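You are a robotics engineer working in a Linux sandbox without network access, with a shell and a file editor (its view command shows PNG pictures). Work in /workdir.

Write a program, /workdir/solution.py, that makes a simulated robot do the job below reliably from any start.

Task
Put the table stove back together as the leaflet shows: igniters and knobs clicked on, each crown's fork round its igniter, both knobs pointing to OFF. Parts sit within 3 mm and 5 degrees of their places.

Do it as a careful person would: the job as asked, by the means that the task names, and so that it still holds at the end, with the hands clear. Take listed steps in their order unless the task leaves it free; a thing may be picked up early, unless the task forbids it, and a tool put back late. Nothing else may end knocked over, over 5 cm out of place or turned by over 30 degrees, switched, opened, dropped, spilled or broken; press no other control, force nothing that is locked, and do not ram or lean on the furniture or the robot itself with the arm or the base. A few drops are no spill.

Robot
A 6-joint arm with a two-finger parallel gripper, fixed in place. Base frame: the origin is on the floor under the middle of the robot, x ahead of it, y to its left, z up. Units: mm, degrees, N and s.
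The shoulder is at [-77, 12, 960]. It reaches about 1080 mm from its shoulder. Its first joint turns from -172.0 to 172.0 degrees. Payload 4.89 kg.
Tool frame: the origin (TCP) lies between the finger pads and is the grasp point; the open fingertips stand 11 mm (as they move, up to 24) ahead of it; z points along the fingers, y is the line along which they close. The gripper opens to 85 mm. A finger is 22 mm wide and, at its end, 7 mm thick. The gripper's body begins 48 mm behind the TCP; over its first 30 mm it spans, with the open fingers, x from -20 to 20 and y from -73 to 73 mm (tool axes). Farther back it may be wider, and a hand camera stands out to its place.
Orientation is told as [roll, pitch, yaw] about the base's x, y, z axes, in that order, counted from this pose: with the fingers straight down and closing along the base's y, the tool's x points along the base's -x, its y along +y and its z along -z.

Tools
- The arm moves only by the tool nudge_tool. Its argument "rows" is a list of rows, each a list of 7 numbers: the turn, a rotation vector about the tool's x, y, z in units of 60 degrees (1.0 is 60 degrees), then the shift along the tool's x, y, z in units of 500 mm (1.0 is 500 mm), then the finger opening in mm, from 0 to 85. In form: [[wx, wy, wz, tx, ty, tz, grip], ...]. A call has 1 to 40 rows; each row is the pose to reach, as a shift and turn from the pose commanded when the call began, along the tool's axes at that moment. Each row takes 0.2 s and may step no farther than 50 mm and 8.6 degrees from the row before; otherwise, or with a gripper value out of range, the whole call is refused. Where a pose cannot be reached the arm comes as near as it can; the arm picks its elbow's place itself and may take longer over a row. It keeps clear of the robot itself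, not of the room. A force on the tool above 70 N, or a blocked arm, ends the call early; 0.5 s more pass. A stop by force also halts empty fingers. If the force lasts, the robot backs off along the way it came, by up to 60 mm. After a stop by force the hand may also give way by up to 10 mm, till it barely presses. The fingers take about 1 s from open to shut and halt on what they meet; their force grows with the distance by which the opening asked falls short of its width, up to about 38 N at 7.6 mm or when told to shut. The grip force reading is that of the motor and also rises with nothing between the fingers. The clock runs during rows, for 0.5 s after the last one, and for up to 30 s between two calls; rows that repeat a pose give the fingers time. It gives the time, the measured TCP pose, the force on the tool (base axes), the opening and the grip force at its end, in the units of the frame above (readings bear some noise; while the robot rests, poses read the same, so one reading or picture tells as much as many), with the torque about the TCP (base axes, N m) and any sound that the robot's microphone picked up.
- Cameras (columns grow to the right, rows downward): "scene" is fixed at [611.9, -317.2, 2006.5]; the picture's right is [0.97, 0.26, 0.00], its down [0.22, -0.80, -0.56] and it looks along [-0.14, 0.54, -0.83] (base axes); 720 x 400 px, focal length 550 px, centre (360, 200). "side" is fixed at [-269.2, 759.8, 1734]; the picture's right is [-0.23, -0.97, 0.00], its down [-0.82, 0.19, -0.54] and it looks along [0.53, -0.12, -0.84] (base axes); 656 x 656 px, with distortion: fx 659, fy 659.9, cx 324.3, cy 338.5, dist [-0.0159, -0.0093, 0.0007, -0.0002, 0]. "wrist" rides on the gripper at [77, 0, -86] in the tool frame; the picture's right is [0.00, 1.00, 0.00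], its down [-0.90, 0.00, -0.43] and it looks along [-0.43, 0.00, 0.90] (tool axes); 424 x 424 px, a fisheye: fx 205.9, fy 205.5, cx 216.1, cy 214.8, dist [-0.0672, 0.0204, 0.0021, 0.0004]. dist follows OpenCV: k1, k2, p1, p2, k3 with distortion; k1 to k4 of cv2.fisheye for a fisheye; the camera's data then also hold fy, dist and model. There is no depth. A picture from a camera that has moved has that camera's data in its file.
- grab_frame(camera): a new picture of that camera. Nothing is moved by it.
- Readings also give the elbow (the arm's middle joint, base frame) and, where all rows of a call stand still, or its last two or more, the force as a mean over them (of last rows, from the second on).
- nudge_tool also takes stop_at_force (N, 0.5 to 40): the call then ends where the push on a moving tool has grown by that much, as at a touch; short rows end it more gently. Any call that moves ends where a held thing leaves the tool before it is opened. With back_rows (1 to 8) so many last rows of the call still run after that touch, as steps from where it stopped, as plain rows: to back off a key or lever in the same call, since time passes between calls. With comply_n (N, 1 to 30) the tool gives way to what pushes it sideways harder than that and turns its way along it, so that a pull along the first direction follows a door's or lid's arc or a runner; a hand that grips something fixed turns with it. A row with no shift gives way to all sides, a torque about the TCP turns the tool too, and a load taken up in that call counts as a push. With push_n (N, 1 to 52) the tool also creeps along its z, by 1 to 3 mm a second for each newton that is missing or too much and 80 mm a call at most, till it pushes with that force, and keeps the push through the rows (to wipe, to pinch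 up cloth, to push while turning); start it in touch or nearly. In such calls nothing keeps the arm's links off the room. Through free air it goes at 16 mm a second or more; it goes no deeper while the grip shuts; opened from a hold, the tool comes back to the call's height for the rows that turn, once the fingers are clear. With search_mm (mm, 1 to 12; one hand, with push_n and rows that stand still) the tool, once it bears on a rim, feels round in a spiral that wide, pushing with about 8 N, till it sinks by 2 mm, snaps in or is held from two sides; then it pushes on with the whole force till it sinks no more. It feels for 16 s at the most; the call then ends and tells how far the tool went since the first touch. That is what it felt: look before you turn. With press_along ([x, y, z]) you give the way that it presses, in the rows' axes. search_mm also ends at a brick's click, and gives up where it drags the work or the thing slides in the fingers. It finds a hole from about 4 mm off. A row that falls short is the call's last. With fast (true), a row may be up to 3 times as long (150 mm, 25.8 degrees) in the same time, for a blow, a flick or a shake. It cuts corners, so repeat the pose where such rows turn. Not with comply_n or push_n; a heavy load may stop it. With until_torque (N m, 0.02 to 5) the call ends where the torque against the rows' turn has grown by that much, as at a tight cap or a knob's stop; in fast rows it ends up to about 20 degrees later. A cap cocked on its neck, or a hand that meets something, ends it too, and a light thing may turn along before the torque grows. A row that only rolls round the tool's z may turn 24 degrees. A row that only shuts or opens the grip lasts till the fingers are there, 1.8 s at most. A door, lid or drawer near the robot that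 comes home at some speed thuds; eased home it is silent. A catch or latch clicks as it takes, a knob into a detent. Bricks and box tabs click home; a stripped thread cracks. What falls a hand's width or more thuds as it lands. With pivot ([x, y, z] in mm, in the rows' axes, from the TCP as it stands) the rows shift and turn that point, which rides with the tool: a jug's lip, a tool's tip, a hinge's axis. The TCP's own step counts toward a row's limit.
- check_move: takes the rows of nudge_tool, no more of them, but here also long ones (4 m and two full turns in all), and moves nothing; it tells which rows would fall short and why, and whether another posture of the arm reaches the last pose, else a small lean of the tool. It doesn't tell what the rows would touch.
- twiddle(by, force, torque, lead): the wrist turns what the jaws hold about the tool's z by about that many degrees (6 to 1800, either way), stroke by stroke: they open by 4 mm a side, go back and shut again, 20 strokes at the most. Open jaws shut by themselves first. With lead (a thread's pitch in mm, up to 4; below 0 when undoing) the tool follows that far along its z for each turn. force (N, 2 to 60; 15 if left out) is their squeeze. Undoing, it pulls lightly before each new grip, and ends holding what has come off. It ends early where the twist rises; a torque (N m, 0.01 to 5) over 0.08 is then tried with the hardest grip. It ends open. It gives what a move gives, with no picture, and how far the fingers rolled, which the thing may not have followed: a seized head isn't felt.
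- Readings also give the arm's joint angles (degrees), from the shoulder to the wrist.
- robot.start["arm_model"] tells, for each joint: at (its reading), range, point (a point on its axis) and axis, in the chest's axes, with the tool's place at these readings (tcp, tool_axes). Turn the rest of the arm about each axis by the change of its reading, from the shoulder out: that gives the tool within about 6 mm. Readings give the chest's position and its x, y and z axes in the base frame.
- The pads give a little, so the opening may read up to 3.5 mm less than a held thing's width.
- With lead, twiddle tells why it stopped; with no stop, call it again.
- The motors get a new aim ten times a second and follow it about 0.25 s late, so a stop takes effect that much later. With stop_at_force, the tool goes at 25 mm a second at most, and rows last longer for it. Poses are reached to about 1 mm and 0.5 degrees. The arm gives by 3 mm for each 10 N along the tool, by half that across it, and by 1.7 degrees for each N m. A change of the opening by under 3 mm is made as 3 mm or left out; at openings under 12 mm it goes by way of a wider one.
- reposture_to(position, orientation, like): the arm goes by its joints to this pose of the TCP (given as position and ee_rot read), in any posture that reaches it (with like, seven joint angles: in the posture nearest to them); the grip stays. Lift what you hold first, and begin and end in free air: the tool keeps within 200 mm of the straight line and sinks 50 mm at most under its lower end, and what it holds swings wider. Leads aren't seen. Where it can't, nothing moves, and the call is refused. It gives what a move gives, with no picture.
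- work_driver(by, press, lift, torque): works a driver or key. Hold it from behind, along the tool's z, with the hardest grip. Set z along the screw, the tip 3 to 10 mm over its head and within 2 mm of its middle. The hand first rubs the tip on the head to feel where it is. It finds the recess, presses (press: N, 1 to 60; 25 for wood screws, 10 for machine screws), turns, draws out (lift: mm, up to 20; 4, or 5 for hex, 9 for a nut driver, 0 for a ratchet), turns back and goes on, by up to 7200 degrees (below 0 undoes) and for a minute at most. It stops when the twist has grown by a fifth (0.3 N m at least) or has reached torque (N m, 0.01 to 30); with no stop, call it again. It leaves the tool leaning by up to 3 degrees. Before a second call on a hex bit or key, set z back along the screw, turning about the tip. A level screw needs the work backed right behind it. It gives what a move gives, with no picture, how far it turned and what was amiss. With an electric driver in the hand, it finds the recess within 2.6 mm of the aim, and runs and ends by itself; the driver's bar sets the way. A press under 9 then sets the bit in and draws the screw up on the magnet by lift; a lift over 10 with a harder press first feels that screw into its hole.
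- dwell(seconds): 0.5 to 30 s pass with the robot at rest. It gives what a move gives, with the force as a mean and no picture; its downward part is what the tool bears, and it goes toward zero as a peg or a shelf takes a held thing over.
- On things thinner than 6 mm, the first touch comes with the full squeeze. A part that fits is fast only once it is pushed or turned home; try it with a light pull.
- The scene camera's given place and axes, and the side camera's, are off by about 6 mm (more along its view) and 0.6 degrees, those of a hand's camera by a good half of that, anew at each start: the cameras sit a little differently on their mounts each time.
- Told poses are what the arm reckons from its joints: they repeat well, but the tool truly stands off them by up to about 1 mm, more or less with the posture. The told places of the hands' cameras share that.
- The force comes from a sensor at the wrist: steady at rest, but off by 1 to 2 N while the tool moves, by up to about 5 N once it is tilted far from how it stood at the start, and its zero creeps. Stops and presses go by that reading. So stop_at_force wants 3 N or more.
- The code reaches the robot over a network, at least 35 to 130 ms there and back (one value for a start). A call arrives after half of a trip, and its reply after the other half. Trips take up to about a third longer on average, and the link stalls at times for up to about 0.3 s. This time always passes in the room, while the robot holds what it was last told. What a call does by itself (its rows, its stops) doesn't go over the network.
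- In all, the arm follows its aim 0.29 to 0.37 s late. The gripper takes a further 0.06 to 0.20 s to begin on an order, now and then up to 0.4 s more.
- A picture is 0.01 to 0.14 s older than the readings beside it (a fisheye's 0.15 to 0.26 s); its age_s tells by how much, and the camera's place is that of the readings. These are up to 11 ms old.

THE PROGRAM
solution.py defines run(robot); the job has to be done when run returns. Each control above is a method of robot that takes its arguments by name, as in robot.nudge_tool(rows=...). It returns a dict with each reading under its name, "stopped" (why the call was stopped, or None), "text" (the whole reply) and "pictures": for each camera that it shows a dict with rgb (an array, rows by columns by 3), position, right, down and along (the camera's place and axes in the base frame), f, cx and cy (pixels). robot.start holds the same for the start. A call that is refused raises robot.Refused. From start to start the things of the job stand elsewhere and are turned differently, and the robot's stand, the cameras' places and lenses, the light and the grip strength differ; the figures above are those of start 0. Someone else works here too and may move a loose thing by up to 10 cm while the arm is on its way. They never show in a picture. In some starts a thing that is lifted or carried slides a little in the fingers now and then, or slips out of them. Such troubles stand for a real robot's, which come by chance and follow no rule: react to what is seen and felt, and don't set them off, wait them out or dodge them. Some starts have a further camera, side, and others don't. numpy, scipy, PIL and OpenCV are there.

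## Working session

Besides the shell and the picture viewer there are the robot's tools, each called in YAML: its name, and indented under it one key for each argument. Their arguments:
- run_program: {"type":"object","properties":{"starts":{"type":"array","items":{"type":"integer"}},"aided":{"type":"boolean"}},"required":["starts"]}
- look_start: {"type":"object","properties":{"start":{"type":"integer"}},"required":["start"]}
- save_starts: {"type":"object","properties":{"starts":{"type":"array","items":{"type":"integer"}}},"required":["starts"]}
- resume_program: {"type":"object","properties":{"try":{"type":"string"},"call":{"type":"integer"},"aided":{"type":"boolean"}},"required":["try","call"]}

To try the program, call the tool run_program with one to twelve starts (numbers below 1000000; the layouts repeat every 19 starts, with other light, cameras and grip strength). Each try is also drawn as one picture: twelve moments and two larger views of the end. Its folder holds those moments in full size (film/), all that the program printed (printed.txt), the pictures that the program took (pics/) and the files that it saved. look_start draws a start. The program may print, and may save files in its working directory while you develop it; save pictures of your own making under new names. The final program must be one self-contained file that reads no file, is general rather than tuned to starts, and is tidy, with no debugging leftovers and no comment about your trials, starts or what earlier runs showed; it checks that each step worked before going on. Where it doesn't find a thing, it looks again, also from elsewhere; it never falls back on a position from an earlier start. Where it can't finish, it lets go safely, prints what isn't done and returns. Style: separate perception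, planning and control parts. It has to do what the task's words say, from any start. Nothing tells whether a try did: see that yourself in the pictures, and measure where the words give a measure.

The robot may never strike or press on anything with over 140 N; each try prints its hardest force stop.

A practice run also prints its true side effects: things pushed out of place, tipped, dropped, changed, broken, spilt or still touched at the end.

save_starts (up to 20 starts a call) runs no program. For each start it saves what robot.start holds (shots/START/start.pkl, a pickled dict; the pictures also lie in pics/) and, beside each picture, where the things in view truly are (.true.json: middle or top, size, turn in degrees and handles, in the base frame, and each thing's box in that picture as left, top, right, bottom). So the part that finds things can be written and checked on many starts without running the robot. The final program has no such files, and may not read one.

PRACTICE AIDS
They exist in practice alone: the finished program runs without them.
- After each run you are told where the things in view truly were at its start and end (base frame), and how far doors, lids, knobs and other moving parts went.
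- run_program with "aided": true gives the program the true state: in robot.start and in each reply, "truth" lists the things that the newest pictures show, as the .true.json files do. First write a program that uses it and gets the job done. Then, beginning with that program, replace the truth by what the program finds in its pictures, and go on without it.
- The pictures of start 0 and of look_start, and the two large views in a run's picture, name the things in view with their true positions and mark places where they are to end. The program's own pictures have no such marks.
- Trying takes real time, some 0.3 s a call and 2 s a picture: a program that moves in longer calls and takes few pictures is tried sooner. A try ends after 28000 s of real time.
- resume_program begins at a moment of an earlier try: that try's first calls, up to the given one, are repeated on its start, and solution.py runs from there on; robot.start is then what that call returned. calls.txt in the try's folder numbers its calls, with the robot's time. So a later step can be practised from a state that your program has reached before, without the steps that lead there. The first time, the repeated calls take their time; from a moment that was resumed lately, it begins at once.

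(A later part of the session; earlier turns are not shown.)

```bash
cd /workdir; cat src/40_planning.py src/50_arm.py
```

```text
# ======================================================================================
# Planning
# ======================================================================================

FINGERS_DOWN = np.diag([-1.0, 1.0, -1.0, 1.0])
FULL_OPENING = 85
SHORTEST_STRETCH, LONGEST_STRETCH = 175.0, 806.0
CLEARANCE = 25.0
COST_OF_TOUCH = 25.0
SPARE_SPOTS = ((0, -82), (0, -100), (0, 95))
MAT_OBSTACLES = mat_solids(margin=2.5)

Grasp = namedtuple("Grasp", "tool width opening cost")
Goal = namedtuple("Goal", "pose cost")
Plan = namedtuple("Plan", "grasp goals seats cost")

# How an upright part is gripped: its width between the pads; the places for the pads' middle, which
# close along y; how low they go on it, and how much lower with the hand leaning fully; how far the
# hand may lean; by how much the fingers open beyond the width, best first; how much it is disliked.
Grip = namedtuple("Grip", "width places low sink lean margins cost", defaults=(0, 35, (16, 9), 0))

# How a part goes on: how far above its seat it first can meet something; how far above it may stop
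# and be in; whether it clicks.
Seating = namedtuple("Seating", "depth slack clicks", defaults=(False,))


def either_way(places):
    return [place @ flip for place in places for flip in spins(180)]


GRIPS = {
    IGNITER: [Grip(10.8, spins(15), 14)],
    RING: [Grip(5.5, either_way(spin @ shift(0, 61, 5) @ turn(x=-14) for spin in spins(15)), 0, 0, 12, (9,))],
    TUBE: [Grip(24, spins(15), 14)],
    SUPPORT: [Grip(6, either_way(spin @ shift(x=48) for spin in spins(90)), 46, 9)],
    KNOB: [Grip(12, either_way([turn(z=90)]), 14, 0.5), Grip(38, spins(15), 4, 1, cost=6)],
    **{crown: [Grip(2 * burner.crown_radius, spins(15), 6)] for crown, burner in zip(CROWNS, BURNERS)},
    **{cap: [Grip(2 * burner.crown_radius, spins(15), 7, 2.5)] for cap, burner in zip(CAPS, BURNERS)},
}
SEATINGS = {IGNITER: Seating(8, 9.5, True), RING: Seating(34, 3), TUBE: Seating(12, 3),
            SUPPORT: Seating(12, 3), KNOB: Seating(11, 4, True),
            **dict.fromkeys(CROWNS, Seating(15, 3)), **dict.fromkeys(CAPS, Seating(6, 3))}


def backed(tool, distance):
    """The hand drawn back, as nearly upward as its pads can slide along what they enclose."""
    return shift(*(distance * unit(UP - tool[2, 1] * tool[:3, 1]))) @ tool


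def over(tool, level, points):
    """The pose raised so that none of the tool's points is below the level."""
    return raised(tool, max(0, level - apply(tool, points)[:, 2].min()))


def pinch(place, lean, low, width, inset=None):
    """The hand at a place, leaning about its closing line.

    The pads' lowest corner is at the height low, and reaches past the place by inset.
    """
    inset = max(3.0, 11 * (1 - abs(lean) / 35)) if inset is None else inset
    side = 1 if lean >= 0 else -1
    return (place @ shift(side * inset, 0, low) @ FINGERS_DOWN @ turn(y=lean)
            @ shift(side * 11, 0, -tip_length(width)))


def upright_grasps(model):
    shares = (-1, -0.72, -0.46, -0.23, 0, 0.23, 0.46, 0.72, 1)
    return [Grasp(pinch(place, share * grip.lean, grip.low - grip.sink * abs(share), grip.width), grip.width,
                  round(grip.width) + margin, grip.cost + 1.5 * rank + (2.3 * share) ** 2)
            for grip in GRIPS[model] for place, share in product(grip.places, shares)
            for rank, margin in enumerate(grip.margins)]


def waist_frames(sighting):
    """Level frames in the middle of a toppled part's round body, with y across it and x to its top."""
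    body, pose = sighting.model.solids[0], sighting.pose
    waist = shift(*apply(pose, [0, 0, (body.low + body.high) / 2]))
    return [waist @ spin for spin in ([turn(z=heading(pose[:3, 2]))] if tilt_of(pose) < 160 else spins(15))]


def toppled_grasp(sighting, place, width, margin, lean, roll=0, inset=None):
    """The grasp at a place in a toppled part, as deep as the floor under it allows, or None."""
    height = min(sighting.model.solids[0].radius, place[2, 3] - sighting.model.lowest(sighting.pose))
    dip = min(9, height - 1 - ((width + margin) / 2 + 7) * abs(np.sin(np.radians(roll))))
    tool = inverse(sighting.pose) @ pinch(place @ turn(x=roll), lean, -dip, width, inset)
    return Grasp(tool, width, round(width + margin), (roll / 6) ** 2 + 0.3 * max(0, 12 - margin)) if dip > 0 else None


def carrying_grasps(sighting):
    """Grasps from above on a toppled part: across its body or, less gladly, from end to end."""
    model, grasps = sighting.model, []
    for place, lean, roll, margin in product(either_way(waist_frames(sighting)), (0, 12, -12, 25, -25),
                                             (0, 7, -7, 14, -14), (12, 7)):
        across = toppled_grasp(sighting, place, 2 * model.solids[0].radius, margin, lean, roll)
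        grasps += [across._replace(cost=across.cost + (lean / 25) ** 2)] if across else []
        if abs(tilt_of(sighting.pose) - 90) < 25:
            place = shift(*(middle_of(sighting) - place[:3, 3])) @ place @ turn(z=90)
            lengthwise = toppled_grasp(sighting, place, model.hull[:, 2].max(), margin + 4, lean, roll)
            grasps += [lengthwise._replace(cost=lengthwise.cost + (lean / 25) ** 2 + 10)] if lengthwise else []
    return grasps


def righting_grasps(sighting, place):
    """Grasps from beyond a toppled part's top end, with which it can be turned toward upright."""
    body = sighting.model.solids[0]
    inset = min(6.5, (body.high - body.low) / 2)
    grasps = [toppled_grasp(sighting, place, 2 * body.radius, 12, lean, inset=inset) for lean in (50, 55, 45, 35, 25)]
    return [grasp for grasp in grasps if grasp]


class Planner:
    """Works out where the hand can go in the room, and how it best takes and places a part."""

    def __init__(self, room):
        self.room = room

    # ---- Reach and clearance

    def posture(self, tool):
        """How far the arm is stretched, and how far its wrist is turned from having the camera inward."""
        wrist = tool[:3, 3] - 242 * tool[:3, 2] - self.room.shoulder
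        plane = np.arctan2(wrist[1], wrist[0]) - np.arcsin(min(1, 134 / np.hypot(*wrist[:2])))
        normal = np.array([-np.sin(plane), np.cos(plane), 0])
        outward = unit(np.cross(tool[:3, 2], normal))
        return np.linalg.norm(wrist - 134 * normal - 100 * outward), heading(-outward @ tool[:3, :2])

    def within_reach(self, tool):
        inward = unit((self.room.shoulder - tool[:3, 3]) * [1, 1, 0])
        for _ in range(200):
            stretch = self.posture(tool)[0]
            if SHORTEST_STRETCH <= stretch <= LONGEST_STRETCH:
                break
            tool = shift(*(np.copysign(2, stretch - SHORTEST_STRETCH) * inward)) @ tool
        return tool

    def awkwardness(self, tool):
        stretch, roll = self.posture(tool)
        shortest, longest = sorted([stretch, self.posture(backed(tool, 35))[0]])
        if shortest < SHORTEST_STRETCH or longest > LONGEST_STRETCH or abs(roll) > 165:
            return np.inf
        strain = ramp(shortest, SHORTEST_STRETCH + 30, SHORTEST_STRETCH) + ramp(longest, 785, LONGEST_STRETCH)
        return strain + (roll / 130) ** 2 + (angle_between(tool[:3, 2], -UP) / 30) ** 2

    def gaps(self, tool, opening, things):
        """The distances from the hand to the stove's body and to each solid of the things near it."""
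        gaps = [distance_to(STOVE.solids[:1], apply(inverse(self.room.stove) @ tool, hand_points(opening))).min()]
        for model, pose in things:
            if np.linalg.norm((pose - tool)[:2, 3]) < model.radius + 200:
                distances = distance_to(hand_solids(opening), apply(inverse(tool) @ pose, model.hull))
                gaps += list(np.minimum.reduceat(distances, model.starts))
        return gaps

    def crowding(self, tool, opening, things):
        """Nought where the hand is well clear of everything, above 20 where it touches something."""
        room, points, gaps = self.room, apply(tool, hand_points(opening)), self.gaps(tool, opening, things)
        heights = points[:, 2] - room.table
        if room.mats is None:
            on_mat = 3 * ramp(heights.min(), MAT_HEIGHT + 0.5, MAT_HEIGHT - 1)
        else:
            on_mat = 20 * ramp(distance_to(MAT_OBSTACLES, apply(inverse(room.mats), points)).min(), 0, -3)
        return (sum(2 * ramp(gap, 8, 0) ** 2 + 20 * ramp(gap, 0, -1.5) - min(gap, 0) for gap in gaps)
                + on_mat + 20 * ramp(heights.min(), 0.3, -1)
                + 20 * ramp(heights[hand_points(opening)[:, 2] < -45].min(), MAT_HEIGHT + 50, MAT_HEIGHT) ** 2)

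    # ---- Taking and placing

    def placing(self, hold, goals, things, limit=np.inf):
        """The hand's pose that best brings a held part to one of the goals (or None), and its cost."""
        tools, best = [goal.pose @ inverse(hold.pose) for goal in goals], None
        costs = [goal.cost + self.awkwardness(tool) for goal, tool in zip(goals, tools)]
        for index in np.argsort(costs):
            if costs[index] >= limit:
                break
            total = costs[index] + self.crowding(tools[index], round(hold.width) + 7, things)
            if total < limit:
                best, limit = tools[index], total
        return best, limit

    def taking(self, sighting, grasp):
        """The cost of a grasp but for what is in the way; it rises where a like one has failed."""
        tool = sighting.pose @ grasp.tool
        repeats = sum(ramp(abs(tool[:3, 1] @ missed[:3, 1]), 0.7, 1) * (2 + 4 * ramp(gap(tool, missed)[1], 30, 0))
                      for missed in self.room.missed_grasps(sighting))
        return grasp.cost + self.awkwardness(tool) + repeats

    def transfer(self, sighting, grasps, goals, seats=False):
        """The best way to take a part with one of the grasps to one of the goals."""
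        best, others = Plan(None, goals, seats, np.inf), self.room.things(but=sighting)
        costs = [self.taking(sighting, grasp) for grasp in grasps]
        holds = [Hold(sighting.model, inverse(grasp.tool), grasp.width) for grasp in grasps]
        least = min([10] + [self.placing(holds[index], goals, others, 10)[1] for index in np.argsort(costs)[:6]]) - 1
        for index in np.argsort(costs):
            grasp, cost = grasps[index], costs[index]
            if cost + least >= best.cost:
                break
            cost += self.crowding(sighting.pose @ grasp.tool, grasp.opening, others + [sighting[:2]])
            if cost + least < best.cost:
                tool, more = self.placing(holds[index], goals, others, best.cost - cost)
                if tool is not None:
                    best = Plan(grasp, goals, seats, cost + more)
        return best

    def seats(self, job):
        return [Goal(self.room.seat(job).pose @ spin, 0) for spin in spins(job.model.symmetry or 15)]

    def spare_goals(self, sighting, poses):
        """Goals at the free spots of the stove's top for a part turned as in (pose, cost) pairs."""
        model, goals = sighting.model, []
        others = [apply(pose, other.hull) for other, pose in self.room.things(but=sighting)[1:]]
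        for rank, spot in enumerate(apply(self.room.stove, [(x, y, 0) for x, y in SPARE_SPOTS])):
            if all(np.linalg.norm(points - spot, axis=1).min() > model.radius + 3 for points in others):
                goals += [Goal(model.resting_at(pose, spot), cost + 2 * rank) for pose, cost in poses]
        return goals

    def stands(self, sighting):
        return self.spare_goals(sighting, [(self.room.stove @ spin, 0) for spin in spins(15)])

    def beds(self, sighting, pose=None):
        """Goals where a toppled part lies across the arm, so that the hand can lean to both its ends."""
        azimuth = self.room.azimuth(apply(self.room.stove, [*SPARE_SPOTS[0], 0]))
        level = sighting.model.settled(sighting.pose if pose is None else pose, 0)
        ahead = heading(level[:3, 2 if is_lying(level) else 1])
        angles = (90, -90) if is_lying(level) else range(0, 360, 30)
        return self.spare_goals(sighting, [(turn(z=azimuth + angle - ahead) @ level, 0) for angle in angles])

    def righting(self, sighting):
        """The best way to stand a toppled part up, or so far up that it falls on its foot when let go.

        A slim part that stands on its head is laid down.
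        """
        model, stove, plans = sighting.model, self.room.stove, []
        for place in waist_frames(sighting):
            pose = inverse(place) @ sighting.pose
            upright = turn(y=-np.degrees(np.arctan2(pose[0, 2], pose[2, 2]))) @ pose
            poses = [(stove @ spin @ upright, 0) for spin in spins(15)]
            if model.height < 2 * model.radius:
                poses += [(stove @ spin @ turn(z=yaw) @ turn(y=tilt) @ upright, tilt / 10) for spin in spins(180)
                          for yaw in (0, 15, -15, 30, -30) for tilt in (15, 30, 45, 60, 70, 78)]
            goals = self.spare_goals(sighting, poses)
            if model is IGNITER and not is_lying(sighting.pose):
                goals = self.beds(sighting, turn(y=90) @ upright)
            plans.append(self.transfer(sighting, righting_grasps(sighting, place), goals))
        return min(plans, key=lambda plan: plan.cost)

    def shows_both_ends(self, igniter):
        """Whether a lying igniter is on the stove where it can be stood up, whichever its top end is."""
        ways = (igniter, igniter._replace(pose=IGNITER.end_for_end(igniter.pose)))
        return (is_lying(igniter.pose) and self.room.is_over_stove(middle_of(igniter))
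                and all(self.righting(way).cost < COST_OF_TOUCH for way in ways))

    def plan(self, job, sighting):
        """The next move of a part: to its seat if that can be, or else to a better pose on the stove."""
        model = job.model
        if model.is_large or tilt_of(sighting.pose) < 45:
            plan = self.transfer(sighting, upright_grasps(model), self.seats(job), True)
            if model.is_large or plan.cost < COST_OF_TOUCH:
                return plan
            detour = self.transfer(sighting, upright_grasps(model), self.stands(sighting))
            return detour if detour.cost < plan.cost - 10 else plan
        if model is not IGNITER or not is_lying(sighting.pose) or self.shows_both_ends(sighting):
            plan = self.righting(sighting)
            if plan.cost < COST_OF_TOUCH:
                return plan
        return self.transfer(sighting, carrying_grasps(sighting), self.beds(sighting))

    def aside(self, job, sighting):
        """Where a held part can be put aside as it is."""
        if job.model.is_large:
            return self.seats(job)
        return self.stands(sighting) if tilt_of(sighting.pose) < 45 else self.beds(sighting)

    # ---- Where to look from

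    def viewpoint(self, target, distance, roll):
        """The hand pointing at the target from above, leaning outward no more than its reach demands."""
        for lean in range(0, 60, 3):
            tool = (shift(*target) @ turn(z=self.room.azimuth(target)) @ turn(y=-lean) @ turn(z=roll)
                    @ FINGERS_DOWN @ shift(z=-distance))
            if self.posture(tool)[0] < LONGEST_STRETCH - 10:
                break
        return self.within_reach(self.lowered(tool))

    def lowered(self, tool):
        """The pose as near to its height as the open hand can safely come down from above."""
        lowest, clear = (over(tool, level + 15, hand_points(FULL_OPENING))
                         for level in (self.room.top, self.ceiling(tool, tool)))
        while clear[2, 3] > lowest[2, 3] + 1:
            lower = raised(clear, max(-15, (lowest - clear)[2, 3]))
            if min(self.gaps(self.within_reach(lower), FULL_OPENING, self.room.things())) < CLEARANCE:
                break
            clear = lower
        return clear

    def close_viewpoints(self, hint, distance):
        """Two poses that show a part from different sides, without the stove in the way."""
        target = middle_of(hint) + UP * hint.model.height / 2
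        points = apply(inverse(self.room.stove) @ raised(hint.pose, 2), hint.model.hull)

        def hidden_share(tool):
            eye = (inverse(self.room.stove) @ tool @ NOMINAL_MOUNT)[:3, 3]
            return blocked(STOVE.solids[:1], points, unit(eye - points)).mean()

        pairs = [[self.viewpoint(target, distance, wrap(middle + side)) for side in (-60, 60)]
                 for middle in (0, 45, -45, 90, -90, 180)]
        pairs = [pair for pair in pairs if all(abs(self.posture(tool)[1]) < 165 for tool in pair)]
        return min(pairs, key=lambda pair: round(4 * max(map(hidden_share, pair))))

    def wide_viewpoints(self, hint):
        return [self.viewpoint(middle_of(hint), 140, roll) for roll in (-120, 0, 120)]

    @staticmethod
    def end_viewpoints(sighting):
        """Poses from which the camera sees one end of a lying cylinder each."""
        return [shift(*middle_of(sighting)) @ turn(z=heading(sighting.pose[:3, 2]) + angle) @ turn(y=-20)
                @ FINGERS_DOWN @ shift(z=-50) for angle in (0, 180)]

    def stove_viewpoint(self, place):
        return self.within_reach(shift(*place) @ turn(z=self.room.azimuth(place)) @ shift(50, 0, 240) @ FINGERS_DOWN)

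    def calibration_viewpoints(self):
        views = [((20, 0, 130), 0, 0), ((-10, -50, 80), 70, 0), ((-10, 50, 80), -70, 0),
                 ((0, -70, 70), 0, 25), ((0, 70, 70), 0, -25), ((20, 0, 60), 0, 0)]
        return [self.within_reach(self.room.row_frame() @ shift(*place) @ turn(z=yaw) @ FINGERS_DOWN @ turn(x=roll))
                for place, yaw, roll in views]

    def survey_viewpoints(self, tier):
        """Poses from which to look for parts; each tier looks from other places."""
        places = [[(60, y, 230) for y in (-420, -220, 0, 220, 420)],
                  [(x, y, 150) for x, sign in ((-20, -1), (150, 1)) for y in sign * np.arange(-480, 481, 160)],
                  [(x, y, 210) for x, sign in ((-110, -1), (110, 1)) for y in sign * np.arange(-540, 541, 180)]]
        return [self.within_reach(self.room.row_frame() @ shift(*place) @ FINGERS_DOWN) for place in places[tier]]

    # ---- Ways

    def ceiling(self, start, end):
        """The height of the highest thing near the level way between two poses."""
        if self.room.stove is None:
            return self.room.top + 150
        points = np.vstack([apply(pose, model.hull) for model, pose in self.room.things()])
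        offsets, way = points[:, :2] - start[:2, 3], (end - start)[:2, 3]
        along = np.clip(offsets @ way / (way @ way + 1e-6), 0, 1)
        near = np.linalg.norm(offsets - along[:, None] * way, axis=1) < 160
        return max(points[near, 2].max(initial=0), self.room.top)

    def waypoints(self, start, end, step):
        """Poses on the straight way to end; the wrist turns the way that keeps it off its stop."""
        yaws = []
        for pose in (start, end):
            rough = self.room.azimuth(pose[:3, 3]) - 12 + self.posture(pose)[1]
            yaws.append(rough + wrap(heading(pose[:3, 1]) - 90 - rough))
        leans = [turn(z=-yaw) @ shift(*-pose[:3, 3]) @ pose for yaw, pose in zip(yaws, (start, end))]
        angle = abs(yaws[1] - yaws[0]) + gap(*leans)[1]
        way = end[:3, 3] - start[:3, 3]
        count = int(np.ceil(max(np.linalg.norm(way) / step, angle / 7.5, 1)))
        return [shift(*(start[:3, 3] + share * way)) @ turn(z=yaws[0] + share * (yaws[1] - yaws[0]))
                @ blend(*leans, share) for share in np.arange(1, count + 1) / count]

    def route(self, start, end, points):
        """Poses that lead over everything from above start to above end, for a tool with these points."""
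        level = self.ceiling(start, end) + CLEARANCE
        start, end = (over(pose, level, points) for pose in (start, end))
        return [self.within_reach(over(pose, level, points)) for pose in [start] + self.waypoints(start, end, 40)]


# ======================================================================================
# Control: the arm
# ======================================================================================


class Setback(Exception):
    """A step did not work, and may be tried again."""


class Slip(Setback):
    """The held part has left the hand."""

    def __init__(self, model, point):
        super().__init__(f"the {model.name} has slipped out of the fingers")
        self.model, self.point = model, point


class GaveUp(Exception):
    """The job can't be taken further."""


def pose_of(reading):
    pose = shift(*reading["position"])
    pose[:3, :3] = Rotation.from_euler("xyz", reading["ee_rot"], degrees=True).as_matrix()
    return pose @ FINGERS_DOWN


class Arm:
    """Moves the hand, and keeps track of what it was told, what it holds and what was heard."""

    def __init__(self, robot, planner):
        self.robot, self.planner, self.reading = robot, planner, robot.start
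        self.aim, self.opening, self.mount = self.pose, FULL_OPENING, NOMINAL_MOUNT
        self.held = None
        self.clicked = False

    @property
    def pose(self):
        return pose_of(self.reading)

    @property
    def width(self):
        return self.reading["grip_width"]

    @property
    def carried(self):
        return Sighting(self.held.model, self.pose @ self.held.pose, PLACED)

    def send(self, poses, **options):
        """One call of the robot; tells whether the hand got through."""
        steps = [untwist(inverse(self.aim) @ pose) for pose in poses]
        rows = [[float(value) for value in (*step[3:] / 60, *step[:3] / 500, self.opening)] for step in steps]
        self.reading = self.robot.nudge_tool(rows=rows, **options)
        distance, angle = gap(self.pose, poses[-1])
        through = not self.reading["stopped"] and "push_n" not in options and distance < 6 and angle < 3
        self.aim = poses[-1] if through else self.pose
        for sound in re.findall(r"snap|pop", self.reading["text"].partition("heard")[2]):
            self.clicked = sound == "snap"
        if self.held and (self.width < max(1, self.held.width - 5) or "left the tool" in str(self.reading["stopped"])):
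            model, place, self.held = self.held.model, middle_of(self.carried), None
            raise Slip(model, place)
        return through

    def move(self, goals, step=45, rest=0, **options):
        """Goes through the goals on straight lines; tells whether it got there."""
        poses = [self.aim]
        for goal in goals:
            poses += self.planner.waypoints(poses[-1], goal, step)
        poses = poses[1:] + poses[-1:] * rest
        return all(self.send(poses[first:first + 22], **options) for first in range(0, len(poses), 22))

    def feel(self, goal, force, step=3, rest=0):
        """Goes to the goal unless the push on the hand grows by force; tells whether it got there."""
        return self.move([goal], step, rest, stop_at_force=force)

    def travel(self, goal):
        """Up, over everything and down to the goal, where the hand comes to rest."""
        points = hand_points(round(max(self.opening, self.width)))
        if self.held:
            points = np.vstack([points, apply(self.held.pose, self.held.model.hull)])
        route = self.planner.route(self.aim, goal, points)
        descends = gap(route[-1], goal)[0] > 1
        arrived = ((gap(self.aim, route[0])[0] < 1 or self.move(route[:1], 25))
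                   and self.move(route[1:], rest=0 if descends else 2)
                   and (not descends or self.feel(goal, 8, step=5, rest=2)))
        if not arrived:
            self.move([self.planner.within_reach(raised(self.aim, 30))], 10)
            raise Setback("the hand has met something on its way")

    def grip(self, opening):
        self.aim, self.opening = self.pose, min(opening, FULL_OPENING)
        self.send([self.aim] * 2)

    def let_go(self, opening):
        self.held = None
        self.grip(opening)

    def search(self, force, width):
        """Presses downward and feels round for a way in; tells whether it has felt one."""
        self.send([self.aim] * 2, push_n=force, search_mm=width, press_along=[float(v) for v in -self.aim[2, :3]])
        return "sank" in str(self.reading["stopped"])

    def look(self):
        self.aim = self.pose
        picture = self.robot.grab_frame(camera="wrist")["pictures"]["wrist"]
        return View(picture, self.pose, self.width, self.mount)

    def look_from(self, pose):
        self.travel(pose)
        return self.look()

    def look_from_all(self, poses):
        """Views from those of the poses that can be reached."""
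        views = []
        for pose in poses:
            with suppress(Setback):
                views.append(self.look_from(pose))
        return views
```

```bash
cd /workdir; cat dev/lib.py; echo ------; cat dev/u11.py; echo ------; cat dev/u9.py; echo -----; cat dev/probe.py; ls dev runs
```

```text
import glob, json, pickle, sys, time, os, re
for f in sorted(glob.glob('/workdir/src/*.py')): exec(compile(open(f).read(),f,'exec'))
np.set_printoptions(precision=2,suppress=True,linewidth=220)
def grid(ims,n):
    ims=list(ims)
    while len(ims)%n: ims.append(ims[0]*0)
    return np.vstack([np.hstack(ims[i:i+n]) for i in range(0,len(ims),n)])
def save(n,rgb): cv2.imwrite('/workdir/tmp/'+n,np.ascontiguousarray(rgb[...,::-1]) if rgb.ndim==3 else rgb)
def norm(f,g=.75): return (np.clip(f/np.percentile(f,99.5),0,1)**g*255).astype(np.uint8).copy()
def recs(s): return pickle.load(open(glob.glob(f'/workdir/runs/*_start{s}/recs.pkl')[0],'rb'))
def rview(r,mount=NOMINAL_MOUNT):
    p=r['pictures']['wrist']; T=frame(p['position'],p['along'],p['right'])@inverse(NOMINAL_MOUNT)
    w=85
    if isinstance(r['tag'],tuple): t=r['tag'][1]; w=min(85,int(min(t['size'][:2])+16)) if t['size'][0]<100 else 36
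    return View(p,T,w,mount)
def overlay(view,model,pose,size=300,w=None,covers=(),text=''):
    e=visible_edges(model,pose,view,covers); uv=view.pixels(apply(pose,e.points)); al=view.pixels(apply(pose,model.hull))
    c=(al.min(0)+al.max(0))/2; w=w or max(np.ptp(al,axis=0))+20; k=size/w
    M=np.array([[k,0,size/2-k*c[0]],[0,k,size/2-k*c[1]]]); im=norm(cv2.warpAffine(view.image,M,(size,size),flags=cv2.INTER_CUBIC)+1e-3)
    for p in uv: cv2.circle(im,tuple(np.round((M[:,:2]@p+M[:,2])*16).astype(int)),13,(255,0,0),-1,cv2.LINE_AA,4)
    cv2.putText(im,text,(3,14),0,.45,(255,255,0),1,cv2.LINE_AA)
    return im
def truth_stove(R):
    st=[t for t in R[0]['truth'] if t['name']=='table stove'][0]; return shift(*st['centre'][:2],800)@turn(z=st['yaw'])
ALL=[IGNITER,RING,TUBE,SUPPORT,KNOB]+CROWNS+CAPS; BY={m.name:m for m in ALL}
def load(run):
    R=pickle.load(open(glob.glob(f'/workdir/runs/{run}*/rec.pkl')[0],'rb')); m=R['events'][-1]['mount']
    R['V']=lambda i:View(R['views'][i]['picture'],R['views'][i]['tool'],R['views'][i]['width'],m)
    return R
def sg(t): return t and Sighting(BY[t[0]],t[1],t[2])
def crop(view,point,w,size=250,text=''):
    c=view.pixels(np.array([point]))[0]; k=size/w
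    im=norm(cv2.warpAffine(view.image,np.array([[k,0,size/2-k*c[0]],[0,k,size/2-k*c[1]]]),(size,size),flags=cv2.INTER_CUBIC)+1e-3)
    cv2.putText(im,text,(3,14),0,.45,(255,0,0),1,cv2.LINE_AA); return im

def room_at(e):
    room=Room(np.array([60,0,960.])); room.stove=e['stove']; room.mats=e.get('mats'); room.leaflet=e.get('leaflet'); room.upset=e.get('upset',False)
    room.loose=[sg(x) for x in e.get('others',[])]; room.fitted=[j for j in JOBS if j.name in e['jobs']] if 'jobs' in e else JOBS[:e['fitted']]
    return room
------
exec(open('lib.py').read())
D=pickle.load(open('holds.pkl','rb'))
def err(d,pose):
    M=BY[d['held'][0]]; T=d['view']['tool']; P=T@pose; c=apply(P,(M.hull.min(0)*[1,1,0]+M.hull.max(0))/2); e=d['truth']['centre']-c
    y=unit(T[:3,1]*[1,1,0]); x=np.cross(y,UP); x*=np.sign(x@T[:3,0]); return np.r_[e@x,e@y,e[2],d['truth']['tilt']-tilt_of(P)]
if __name__=='__main__':
  for name in BY:
    E=[(err(d,d['before']),err(d,d['held'][1]),d) for d in D if d['held'][0]==name and d['first']]
    A=np.array([e[0] for e in E]); B=np.array([e[1] for e in E]); med=np.median(A,0)
    print(name,len(E),'median',med,'mad',np.median(abs(A-med),0),'after mad',np.median(abs(B-np.median(B,0)),0))
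    for a,b,d in E:
        if (abs(a-med)[:3].max()>1.8 or abs(a[3])>2.6) and name!='drip ring' or abs(b-np.median(B,0))[:3].max()>1.8 or abs(b[3])>2.6: print('    ',d['run'],'true-nominal',a-med,' left',b-np.median(B,0),'lean',round(angle_between(d['view']['tool'][:3,2],-UP)))
------
exec(open('lib.py').read())
ims=[]
for run,vi in (('023_start106',18),('021_start80',48)):
    R=load(run); e=[e for e in R['events'] if e['kind']=='examine' and e['views'][0]==vi][0]; room=room_at(e); g=sg(e['result']); room.note(g); P=Planner(room)
    print(run,'in mats frame',apply(inverse(room.mats),middle_of(g)),'axis',inverse(room.mats)[:3,:3]@g.pose[:3,2])
    p=P.plan(JOBS[1],g); T=g.pose@p.grasp.tool; others=room.things(but=g)
    pts=apply(T,hand_points(p.grasp.opening))
    print('cost',p.cost,'taking',P.taking(g,p.grasp),'crowd',P.crowding(T,p.grasp.opening,others+[g[:2]]),'gaps',np.sort(P.gaps(T,p.grasp.opening,others+[g[:2]]))[:4],'mat',distance_to(MAT_OBSTACLES,apply(inverse(room.mats),pts)).min(),'low',pts[:,2].min()-room.table,
          'placing',P.placing(Hold(IGNITER,inverse(p.grasp.tool),p.grasp.width),p.goals,others)[1])
    for i in (vi,vi+1,vi+2+(run[2]=='3')*2):
        v=R['V'](i); ims.append(crop(v,middle_of(g),120 if i<vi+2 else 300,400,str(i)))
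save('u9.png',grid(ims,3))
S=shift(485,523,800)@turn(z=50)
for f in sorted(glob.glob('/workdir/runs/022_start105/pics/*_wrist.json')):
    n=int(f.split('/')[-1][:3])
    if n>395: p=json.load(open(f)); T=frame(p['position'],p['along'],p['right'])@inverse(NOMINAL_MOUNT); print(n,np.round(apply(inverse(S),T[:3,3])),end='; ')
-----


# ---------------------------------------------------------------- dev probe
import pickle, time, traceback
np.set_printoptions(precision=1, suppress=True, linewidth=220)
LOG = open('log.txt', 'w'); REC = {'views': [], 'events': []}; ST = {'n': 0, 'truth': [], 'asm': None}
TRUE = {'large crown': 'large burner crown', 'small crown': 'small burner crown', 'large cap': 'large burner cap', 'small cap': 'small burner cap', 'knob': 'stove knob'}
def say(*a): print(f"[{ST['n']} t{ST['asm'].arm.reading['t']:.0f}]", *a, file=LOG, flush=True)
def loc(p):
    S = ST['asm'].room.stove
    return np.round(p if S is None else apply(inverse(S), p), 1)
def versus(s):
    M = s.model; c = apply(s.pose, (M.hull.min(0) * [1, 1, 0] + M.hull.max(0)) / 2)
    T = [t for t in ST['truth'] if t['name'] == TRUE.get(M.name, M.name)]
    out = f"{M.name} at {loc(c)} tilt {tilt_of(s.pose):.0f} score {s.score:.2f}"
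    if T:
        t = min(T, key=lambda t: np.linalg.norm(c - t['centre'])); out += f" ERR {c - t['centre']} truetilt {t['tilt']}"
        if M.symmetry: out += f" dyaw {wrap(heading(s.pose[:3, 0]) - t['yaw'], M.symmetry):.1f}"
        if is_lying(s.pose): out += f" axisdot {(np.array(t['centre']) - c) @ s.pose[:3, 2]:.1f}"
    return out
def hook(cls, name, after=None, before=None):
    old = getattr(cls, name)
    def new(self, *a, **k):
        pre = before(self, *a, **k) if before else None
        r = old(self, *a, **k)
        if after: after(self, r, pre, *a, **k)
        return r
    setattr(cls, name, new)
class Spy:
    def __init__(s, r): s.r = r; s.start = r.start; s.Refused = r.Refused
    def nudge_tool(s, **k):
        ST['n'] += 1; r = s.r.nudge_tool(**k)
        extra = [l for l in r['text'].split('\n') if l and not l.startswith(('chest', 'elbow', 'joint', 't:', 'force', 'mean force', 'position', 'ee_rot', 'moment', 'grip_width', 'finger_force'))]
        if extra: say('   call', {a: b for a, b in k.items() if a not in ('rows', 'press_along')}, loc(np.array(r['position'])), 'F', r['force'], 'w', r['grip_width'], ' | '.join(extra).replace("; the commanded pose now lies on the row's line, as far along as the tool got", '').replace('the force on the tool changed by as much as was asked', 'F')[:260])
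        return r
    def grab_frame(s, **k):
        ST['n'] += 1; r = s.r.grab_frame(**k); ST['truth'] = r.get('truth', []); ST['pic'] = r['pictures'][k['camera']]; return r
def _look(self, v, pre):
    v.index = len(REC['views']); REC['views'].append(dict(picture=ST['pic'], tool=v.tool, width=self.width, truth=ST['truth'], call=ST['n']))
hook(Arm, 'look', _look)
def ev(kind, **k):
    a = ST['asm']; REC['events'].append(dict(kind=kind, stove=a.room.stove, mount=a.arm.mount, mats=a.room.mats, leaflet=a.room.leaflet, upset=a.room.upset, others=[pk(x) for x in a.room.loose], jobs=[j.name for j in a.room.fitted], fitted=len(a.room.fitted), call=ST['n'], last=len(REC['views']) - 1, **k))
pk = lambda s: s and (s.model.name, s.pose, s[2])
hook(Finder, 'find_stove', lambda s, r, p: say('stove', untwist(s.room.stove), 'mount', untwist(inverse(NOMINAL_MOUNT) @ s.arm.mount)))
hook(Finder, "survey", lambda s, r, p, tier, *a, **k: (say('survey', tier, len(s.room.loose), 'mats', s.room.mats is not None, 'leaflet', s.room.leaflet is not None), ev('survey', loose=[pk(x) for x in s.room.loose])))
hook(Finder, 'examine', lambda s, r, p, hint, views: (say('examine', [v.index for v in views], f'hint {hint.score:.2f}', versus(r) if r.score > .15 else f'NONE {loc(middle_of(hint))}', f'{time.process_time() - p:.0f}s'), ev('examine', hint=pk(hint), views=[v.index for v in views], result=pk(r))), lambda *a: time.process_time())
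hook(Finder, 'right_way_round', lambda s, r, p, g, views: (say('ends', versus(r)), ev('ends', sighting=pk(g), result=pk(r))))
def _plan(s, r, p, job, g):
    if r.grasp is None: return say('NO PLAN')
    T = g.pose @ r.grasp.tool; say(f"plan seats={r.seats} cost {r.cost:.1f} graspcost {r.grasp.cost:.1f} open {r.grasp.opening} lean {angle_between(T[:3, 2], -UP):.0f} posture {np.array(s.posture(T))} took {time.process_time() - p:.1f}")
hook(Planner, 'plan', _plan, lambda *a: time.process_time())
hook(Assembler, 'pick', lambda s, r, p, g, grasp, views: (say('picked', s.arm.width), ev('pick', sighting=pk(g), held=pk(s.arm.held))))
def _hold(s, r, p, v):
    d = inverse(v.tool) @ v.tool @ s.arm.held.pose; m = s.arm.held.model
    say('hold', v.index, 'moved', m.middle(d) - m.middle(p), Rotation.from_matrix(d[:3, :3] @ p[:3, :3].T).as_rotvec(degrees=True), versus(Sighting(m, v.tool @ d, 1))); ev('hold', before=p, held=pk(s.arm.held))
hook(Assembler, 'check_hold', _hold, lambda s, v: s.arm.held.pose)
hook(Finder, 'check_stove', lambda s, r, p, v: (not r or gap(p, s.room.stove)[0] > .8) and say('stovefit', r, untwist(inverse(p) @ s.room.stove)), lambda s, v: s.room.stove)
hook(Assembler, 'insert', lambda s, r, p, job: say('inserted', r, untwist(inverse(s.room.stove @ job.seat) @ s.arm.pose @ s.arm.held.pose)[:3]))
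hook(Assembler, 'put_down', lambda s, r, p, goals: say('put down', versus(s.room.loose[-1])))
hook(Assembler, 'fit_part', None, lambda s, job: say('=====', job.name))
hook(Assembler, 'check_seat', lambda s, r, p, job: (say('SEATED' if r else 'NOT SEATED', versus(ST['polished'])), ev('seat', ok=r, result=pk(ST['polished']))))
hook(Inspection, 'on_seat', lambda s, r, p, job: ST.update(polished=r))
hook(Assembler, '__init__', lambda s, r, p, robot: ST.update(asm=s))
_sd = socket_darkness
def socket_darkness(pose, view):
    r = _sd(pose, view); say(f'darkness {r:.2f}'); return r
_print = print
def print(*a, **k):
    if 'file' not in k: say('PRINT', *a)
    _print(*a, **k)
_run = run
def run(robot):
    try: _run(Spy(robot))
    except Exception: say(traceback.format_exc()); _print(traceback.format_exc()[-600:])
    finally:
        pickle.dump(REC, open('rec.pkl', 'wb'))
dev:
base.py
base2.py
c1.py
c2.py
c3.py
cal.pkl
cand0.pkl
cand1.pkl
close.pkl
core0.py
e1.py
e2.py
e20.py
e21.py
e22.py
e3.py
e4.py
e5.py
e6.py
e7.py
e8.py
e9.py
ed.py
feat.pkl
holds.pkl
ig0.pkl
ig1.pkl
ig1.py
ig10.py
ig11.py
ig2.py
ig3.py
ig4.py
ig5.py
ig6.py
ig7.py
ig8.py
ig9.py
igc.pkl
igf.pkl
igs0.pkl
igs1.pkl
leaf.py
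lib.py
m1.npy
m1.py
m2.py
m3.py
m4.py
m5.py
probe.py
rows.pkl
src_017
src_019
survey.pkl
survey27.pkl
survey37.pkl
t1.py
t10.py
t11.py
t12.py
t13.py
t14.py
t15.py
t16.py
t17.py
t18.py
t19.py
t2.py
t20.py
t21.py
t22.py
t23.py
t24.py
t25.py
t26.py
t27.py
t28.py
t29.py
t3.py
t30.py
t31.py
t32.py
t33.py
t34.py
t35.py
t36.py
t37.py
t38.py
t39.py
t4.py
t40.py
t5.py
t6.py
t7.py
t8.py
t9.py
turns.pkl
u1.py
u10.py
u11.py
u2.py
u3.py
u4.py
u5.py
u6.py
u7.py
u9.py
v8.py
viz.py

runs:
002_start0
003_start0
004_start0
005_start0
006_start0
007_start0
008_start0
009_start0
010_start0
011_start19
011_start20
011_start21
011_start22
012_start23
012_start24
012_start25
012_start26
012_start27
012_start28
012_start29
012_start30
013_start31
013_start32
013_start33
013_start34
013_start35
013_start36
013_start37
014_start38
015_start39
015_start41
015_start45
015_start48
016_start41
016_start48
017_start57
017_start59
017_start61
017_start64
017_start67
017_start68
018_start62
018_start63
018_start65
018_start66
018_start69
018_start70
019_start71
019_start72
019_start73
019_start74
019_start75
019_start80
019_start83
019_start88
020_start72
021_start72
021_start80
021_start88
022_start101
022_start102
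022_start103
022_start104
022_start105
022_start106
023_start105
023_start106
024_start105
025_start105
```

```bash
cd /workdir/dev; cat u10.py; python3 u11.py 2>&1 | head -90; cat ed.py
```

```text
exec(open('lib.py').read())
import gc
TRUE = {'large crown': 'large burner crown', 'small crown': 'small burner crown', 'large cap': 'large burner cap', 'small cap': 'small burner cap', 'knob': 'stove knob'}
D=[]
for d in sorted(glob.glob('/workdir/runs/0[12][0-9]*/rec.pkl')):
    run=d.split('/')[-2]
    if int(run[:3])<15: continue
    R=pickle.load(open(d,'rb'))
    if not R['events']: continue
    m=R['events'][-1]['mount']; first=False
    for e in R['events']:
        if e['kind']=='pick': first=True
        if e['kind']=='hold':
            v=R['views'][e['last']]; M=BY[e['held'][0]]
            T=[t for t in v['truth'] if t['name']==TRUE.get(M.name,M.name)]
            if T:
                t=min(T,key=lambda t:np.linalg.norm((v['tool']@e['before'])[:3,3]-t['centre']))
                D.append(dict(run=run,first=first,view=dict(picture=v['picture'],tool=v['tool'],width=v['width']),mount=m,before=e['before'],held=e['held'],truth=t))
            first=False
    del R; gc.collect()
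pickle.dump(D,open('holds.pkl','wb')); print(len(D))
igniter 58 median [0.15 0.01 0.11 0.66] mad [0.33 0.26 0.44 0.24] after mad [0.38 0.3  0.43 0.24]
     017_start57 true-nominal [0.34 0.47 0.68 2.04]  left [0.29 0.46 0.68 2.04] lean 8
     017_start61 true-nominal [ -0.11   0.32  -2.97 177.12]  left [  0.91   0.49  -3.53 171.66] lean 8
     017_start64 true-nominal [  0.05  -0.25  -0.46 178.2 ]  left [  3.01  -0.5   -1.98 178.25] lean 8
drip ring 63 median [0.1  0.39 0.01 0.78] mad [0.61 0.6  0.78 0.2 ] after mad [0.35 0.44 0.86 0.44]
     015_start41 true-nominal [ 1.03  0.02  0.7  -0.88]  left [ 0.89 -1.84 -2.84 -2.09] lean 0
     015_start41 true-nominal [ 0.12 -2.12 -4.41  3.82]  left [ 0.66  0.78 -3.52 -1.59] lean 0
     015_start41 true-nominal [ 0.93  0.91 -0.1  -0.88]  left [ 0.22 -0.93 -2.4  -2.23] lean 0
     015_start41 true-nominal [-0.21  2.07 -8.29 10.08]  left [ 0.    2.28 -7.96 10.6 ] lean 0
     015_start41 true-nominal [-0.45  1.77 -7.83  8.81]  left [-0.24  1.99 -7.5   9.33] lean 0
     015_start41 true-nominal [ 0.61  0.6  -0.81 -0.92]  left [ 0.68 -1.09 -3.21 -2.23] lean 0
     015_start41 true-nominal [ 0.16 -1.31  0.82  1.08]  left [ 0.1   0.49 -3.2   1.52] lean 0
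     015_start41 true-nominal [ 0.14  0.61 -0.31 -0.18]  left [ 0.24 -1.09 -2.9  -2.01] lean 0
     015_start48 true-nominal [ 0.12  2.26 -7.95  9.81]  left [ 0.34  2.48 -7.62 10.33] lean 0
     015_start48 true-nominal [ 0.12  2.86 -8.69 11.12]  left [ 0.34  3.08 -8.36 11.64] lean 0
     015_start48 true-nominal [-0.22  2.34 -6.28  8.5 ]  left [-0.01  2.56 -5.94  9.02] lean 1
     018_start70 true-nominal [-3.94  0.81 -7.25  4.  ]  left [-1.4   0.9  -7.41  3.77] lean 14
     018_start70 true-nominal [ 0.12  0.74 -6.4   2.91]  left [-0.18  0.81 -5.91  1.11] lean 14
mixer tube 65 median [-0.04 -0.03  0.94  0.46] mad [0.58 0.21 0.51 0.66] after mad [0.56 0.22 0.52 0.66]
     015_start41 true-nominal [ 0.74  0.23 -0.41  3.4 ]  left [ 0.58  0.46 -0.65  2.82] lean 8
     015_start48 true-nominal [ 1.12 -0.28  1.56  2.54]  left [ 1.93 -0.21  0.85  2.22] lean 0
     017_start57 true-nominal [-1.75  0.42  1.38  6.23]  left [ 0.77  0.43  1.   -1.44] lean 8
     017_start57 true-nominal [-2.44  0.08  0.39  8.13]  left [ 0.26  0.27  0.21 -1.  ] lean 8
     017_start57 true-nominal [-1.61  0.71  1.26  3.44]  left [1.45 0.68 2.6  2.35] lean 8
     017_start67 true-nominal [ 0.3  -0.56  3.22  2.44]  left [ 0.2  -0.59  3.22  3.  ] lean 8
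     017_start67 true-nominal [-0.65 -0.61  2.73  4.32]  left [-0.75 -0.64  2.73  4.88] lean 8
     017_start68 true-nominal [0.8  0.12 2.37 3.22]  left [0.71 0.09 2.37 3.78] lean 8
     017_start68 true-nominal [-1.34 -0.91  1.19  5.04]  left [ 0.8  -0.93  1.57  2.11] lean 9
     017_start68 true-nominal [ 0.32 -0.18  1.31  5.13]  left [ 0.46 -0.22  0.8   2.57] lean 8
     017_start68 true-nominal [-0.95 -0.14  0.39  4.4 ]  left [ 0.56 -0.21  0.9   2.13] lean 8
     021_start88 true-nominal [ 0.22 -0.06 -3.29 -0.66]  left [-3.51  0.06 -3.93 -7.93] lean 0
     021_start88 true-nominal [-0.11  0.38 -3.71 -0.56]  left [-0.21  0.35 -3.71  0.  ] lean 0
pan support 46 median [-0.02  0.03 -0.99 -0.14] mad [0.38 0.26 0.52 0.08] after mad [0.27 0.29 0.37 0.17]
     015_start39 true-nominal [ 1.01  0.27 -2.81  4.04]  left [-1.08  0.01 -1.45  2.52] lean 0
     017_start67 true-nominal [ 0.36  0.57  2.19 -0.18]  left [ 0.12  0.48  1.92 -0.44] lean 0
     018_start63 true-nominal [-1.75 -0.31 -2.82  3.73]  left [ 0.16 -0.35  0.02  0.2 ] lean 0
     019_start72 true-nominal [-1.93 -0.01 -3.49  3.47]  left [ 0.   -0.16  0.06  0.15] lean 1
knob 46 median [ 0.13  0.12  0.25 -0.1 ] mad [0.21 0.26 0.44 0.31] after mad [0.25 0.26 0.53 0.28]
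     017_start67 true-nominal [-0.13  0.36  1.98  0.69]  left [-0.16  0.36  1.94  0.69] lean 0
     018_start63 true-nominal [-1.28 -0.16 -5.56  0.69]  left [-1.3  -0.16 -5.59  0.69] lean 0
     018_start63 true-nominal [-0.57  0.02 -3.47  0.68]  left [-0.6   0.02 -3.51  0.68] lean 0
     019_start75 true-nominal [-0.27 -0.09 -5.   -0.04]  left [-0.29 -0.09 -5.03 -0.04] lean 0
large crown 25 median [-0.08 -0.1   0.37 -0.14] mad [0.26 0.22 0.42 0.14] after mad [0.29 0.26 0.29 0.2 ]
     019_start80 true-nominal [-8.34  3.18  0.   -0.16]  left [-8.36  3.18 -0.16 -0.1 ] lean 8
     021_start72 true-nominal [ 0.19 -0.28 -2.8   0.92]  left [-0.35 -0.44 -0.51  0.14] lean 0
small crown 25 median [-0.01  0.19  0.56 -0.2 ] mad [0.21 0.35 0.28 0.1 ] after mad [0.22 0.33 0.27 0.12]
     017_start67 true-nominal [-0.04  0.09  2.27 -0.08]  left [-0.07  0.16  2.15 -0.06] lean 0
large cap 25 median [-0.    0.15  1.71 -0.1 ] mad [0.28 0.24 0.38 0.22] after mad [0.35 0.23 0.4  0.38]
     015_start48 true-nominal [ 0.07 -0.32 -0.42 -0.18]  left [-2.72 -0.18 -2.05 -2.42] lean 0
     021_start80 true-nominal [ 0.   -0.47  0.48  2.8 ]  left [ 0.23 -0.47  0.44  2.8 ] lean 0
     023_start105 true-nominal [-0.25  0.83 -1.86 -0.22]  left [-0.02  0.83 -1.89 -0.22] lean 0
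small cap 24 median [-0.18 -0.05  1.96 -0.05] mad [0.22 0.33 0.37 0.36] after mad [0.28 0.37 0.55 0.26]
     015_start48 true-nominal [ -0.13  -0.16   3.68 154.95]  left [  3.89  -0.51   1.92 155.09] lean 8
     018_start63 true-nominal [ 0.33  0.15 -3.23  0.73]  left [  2.43   0.38   1.21 -13.59] lean 0
     019_start72 true-nominal [-0.21  0.7  -0.76  0.44]  left [  0.15   0.04   2.67 -16.36] lean 1
def sub(f,a,b,n=1):
    f='/workdir/src/'+[x for x in __import__('os').listdir('/workdir/src') if x.startswith(f)][0]
    s=open(f).read(); assert s.count(a)>=1,(f,a); open(f,'w').write(s.replace(a,b) if n==0 else s.replace(a,b,n))
def between(f,a,b,new):
    f='/workdir/src/'+[x for x in __import__('os').listdir('/workdir/src') if x.startswith(f)][0]
    s=open(f).read(); i=s.index(a); j=s.index(b,i+1) if b else len(s); open(f,'w').write(s[:i]+new+s[j:])
```

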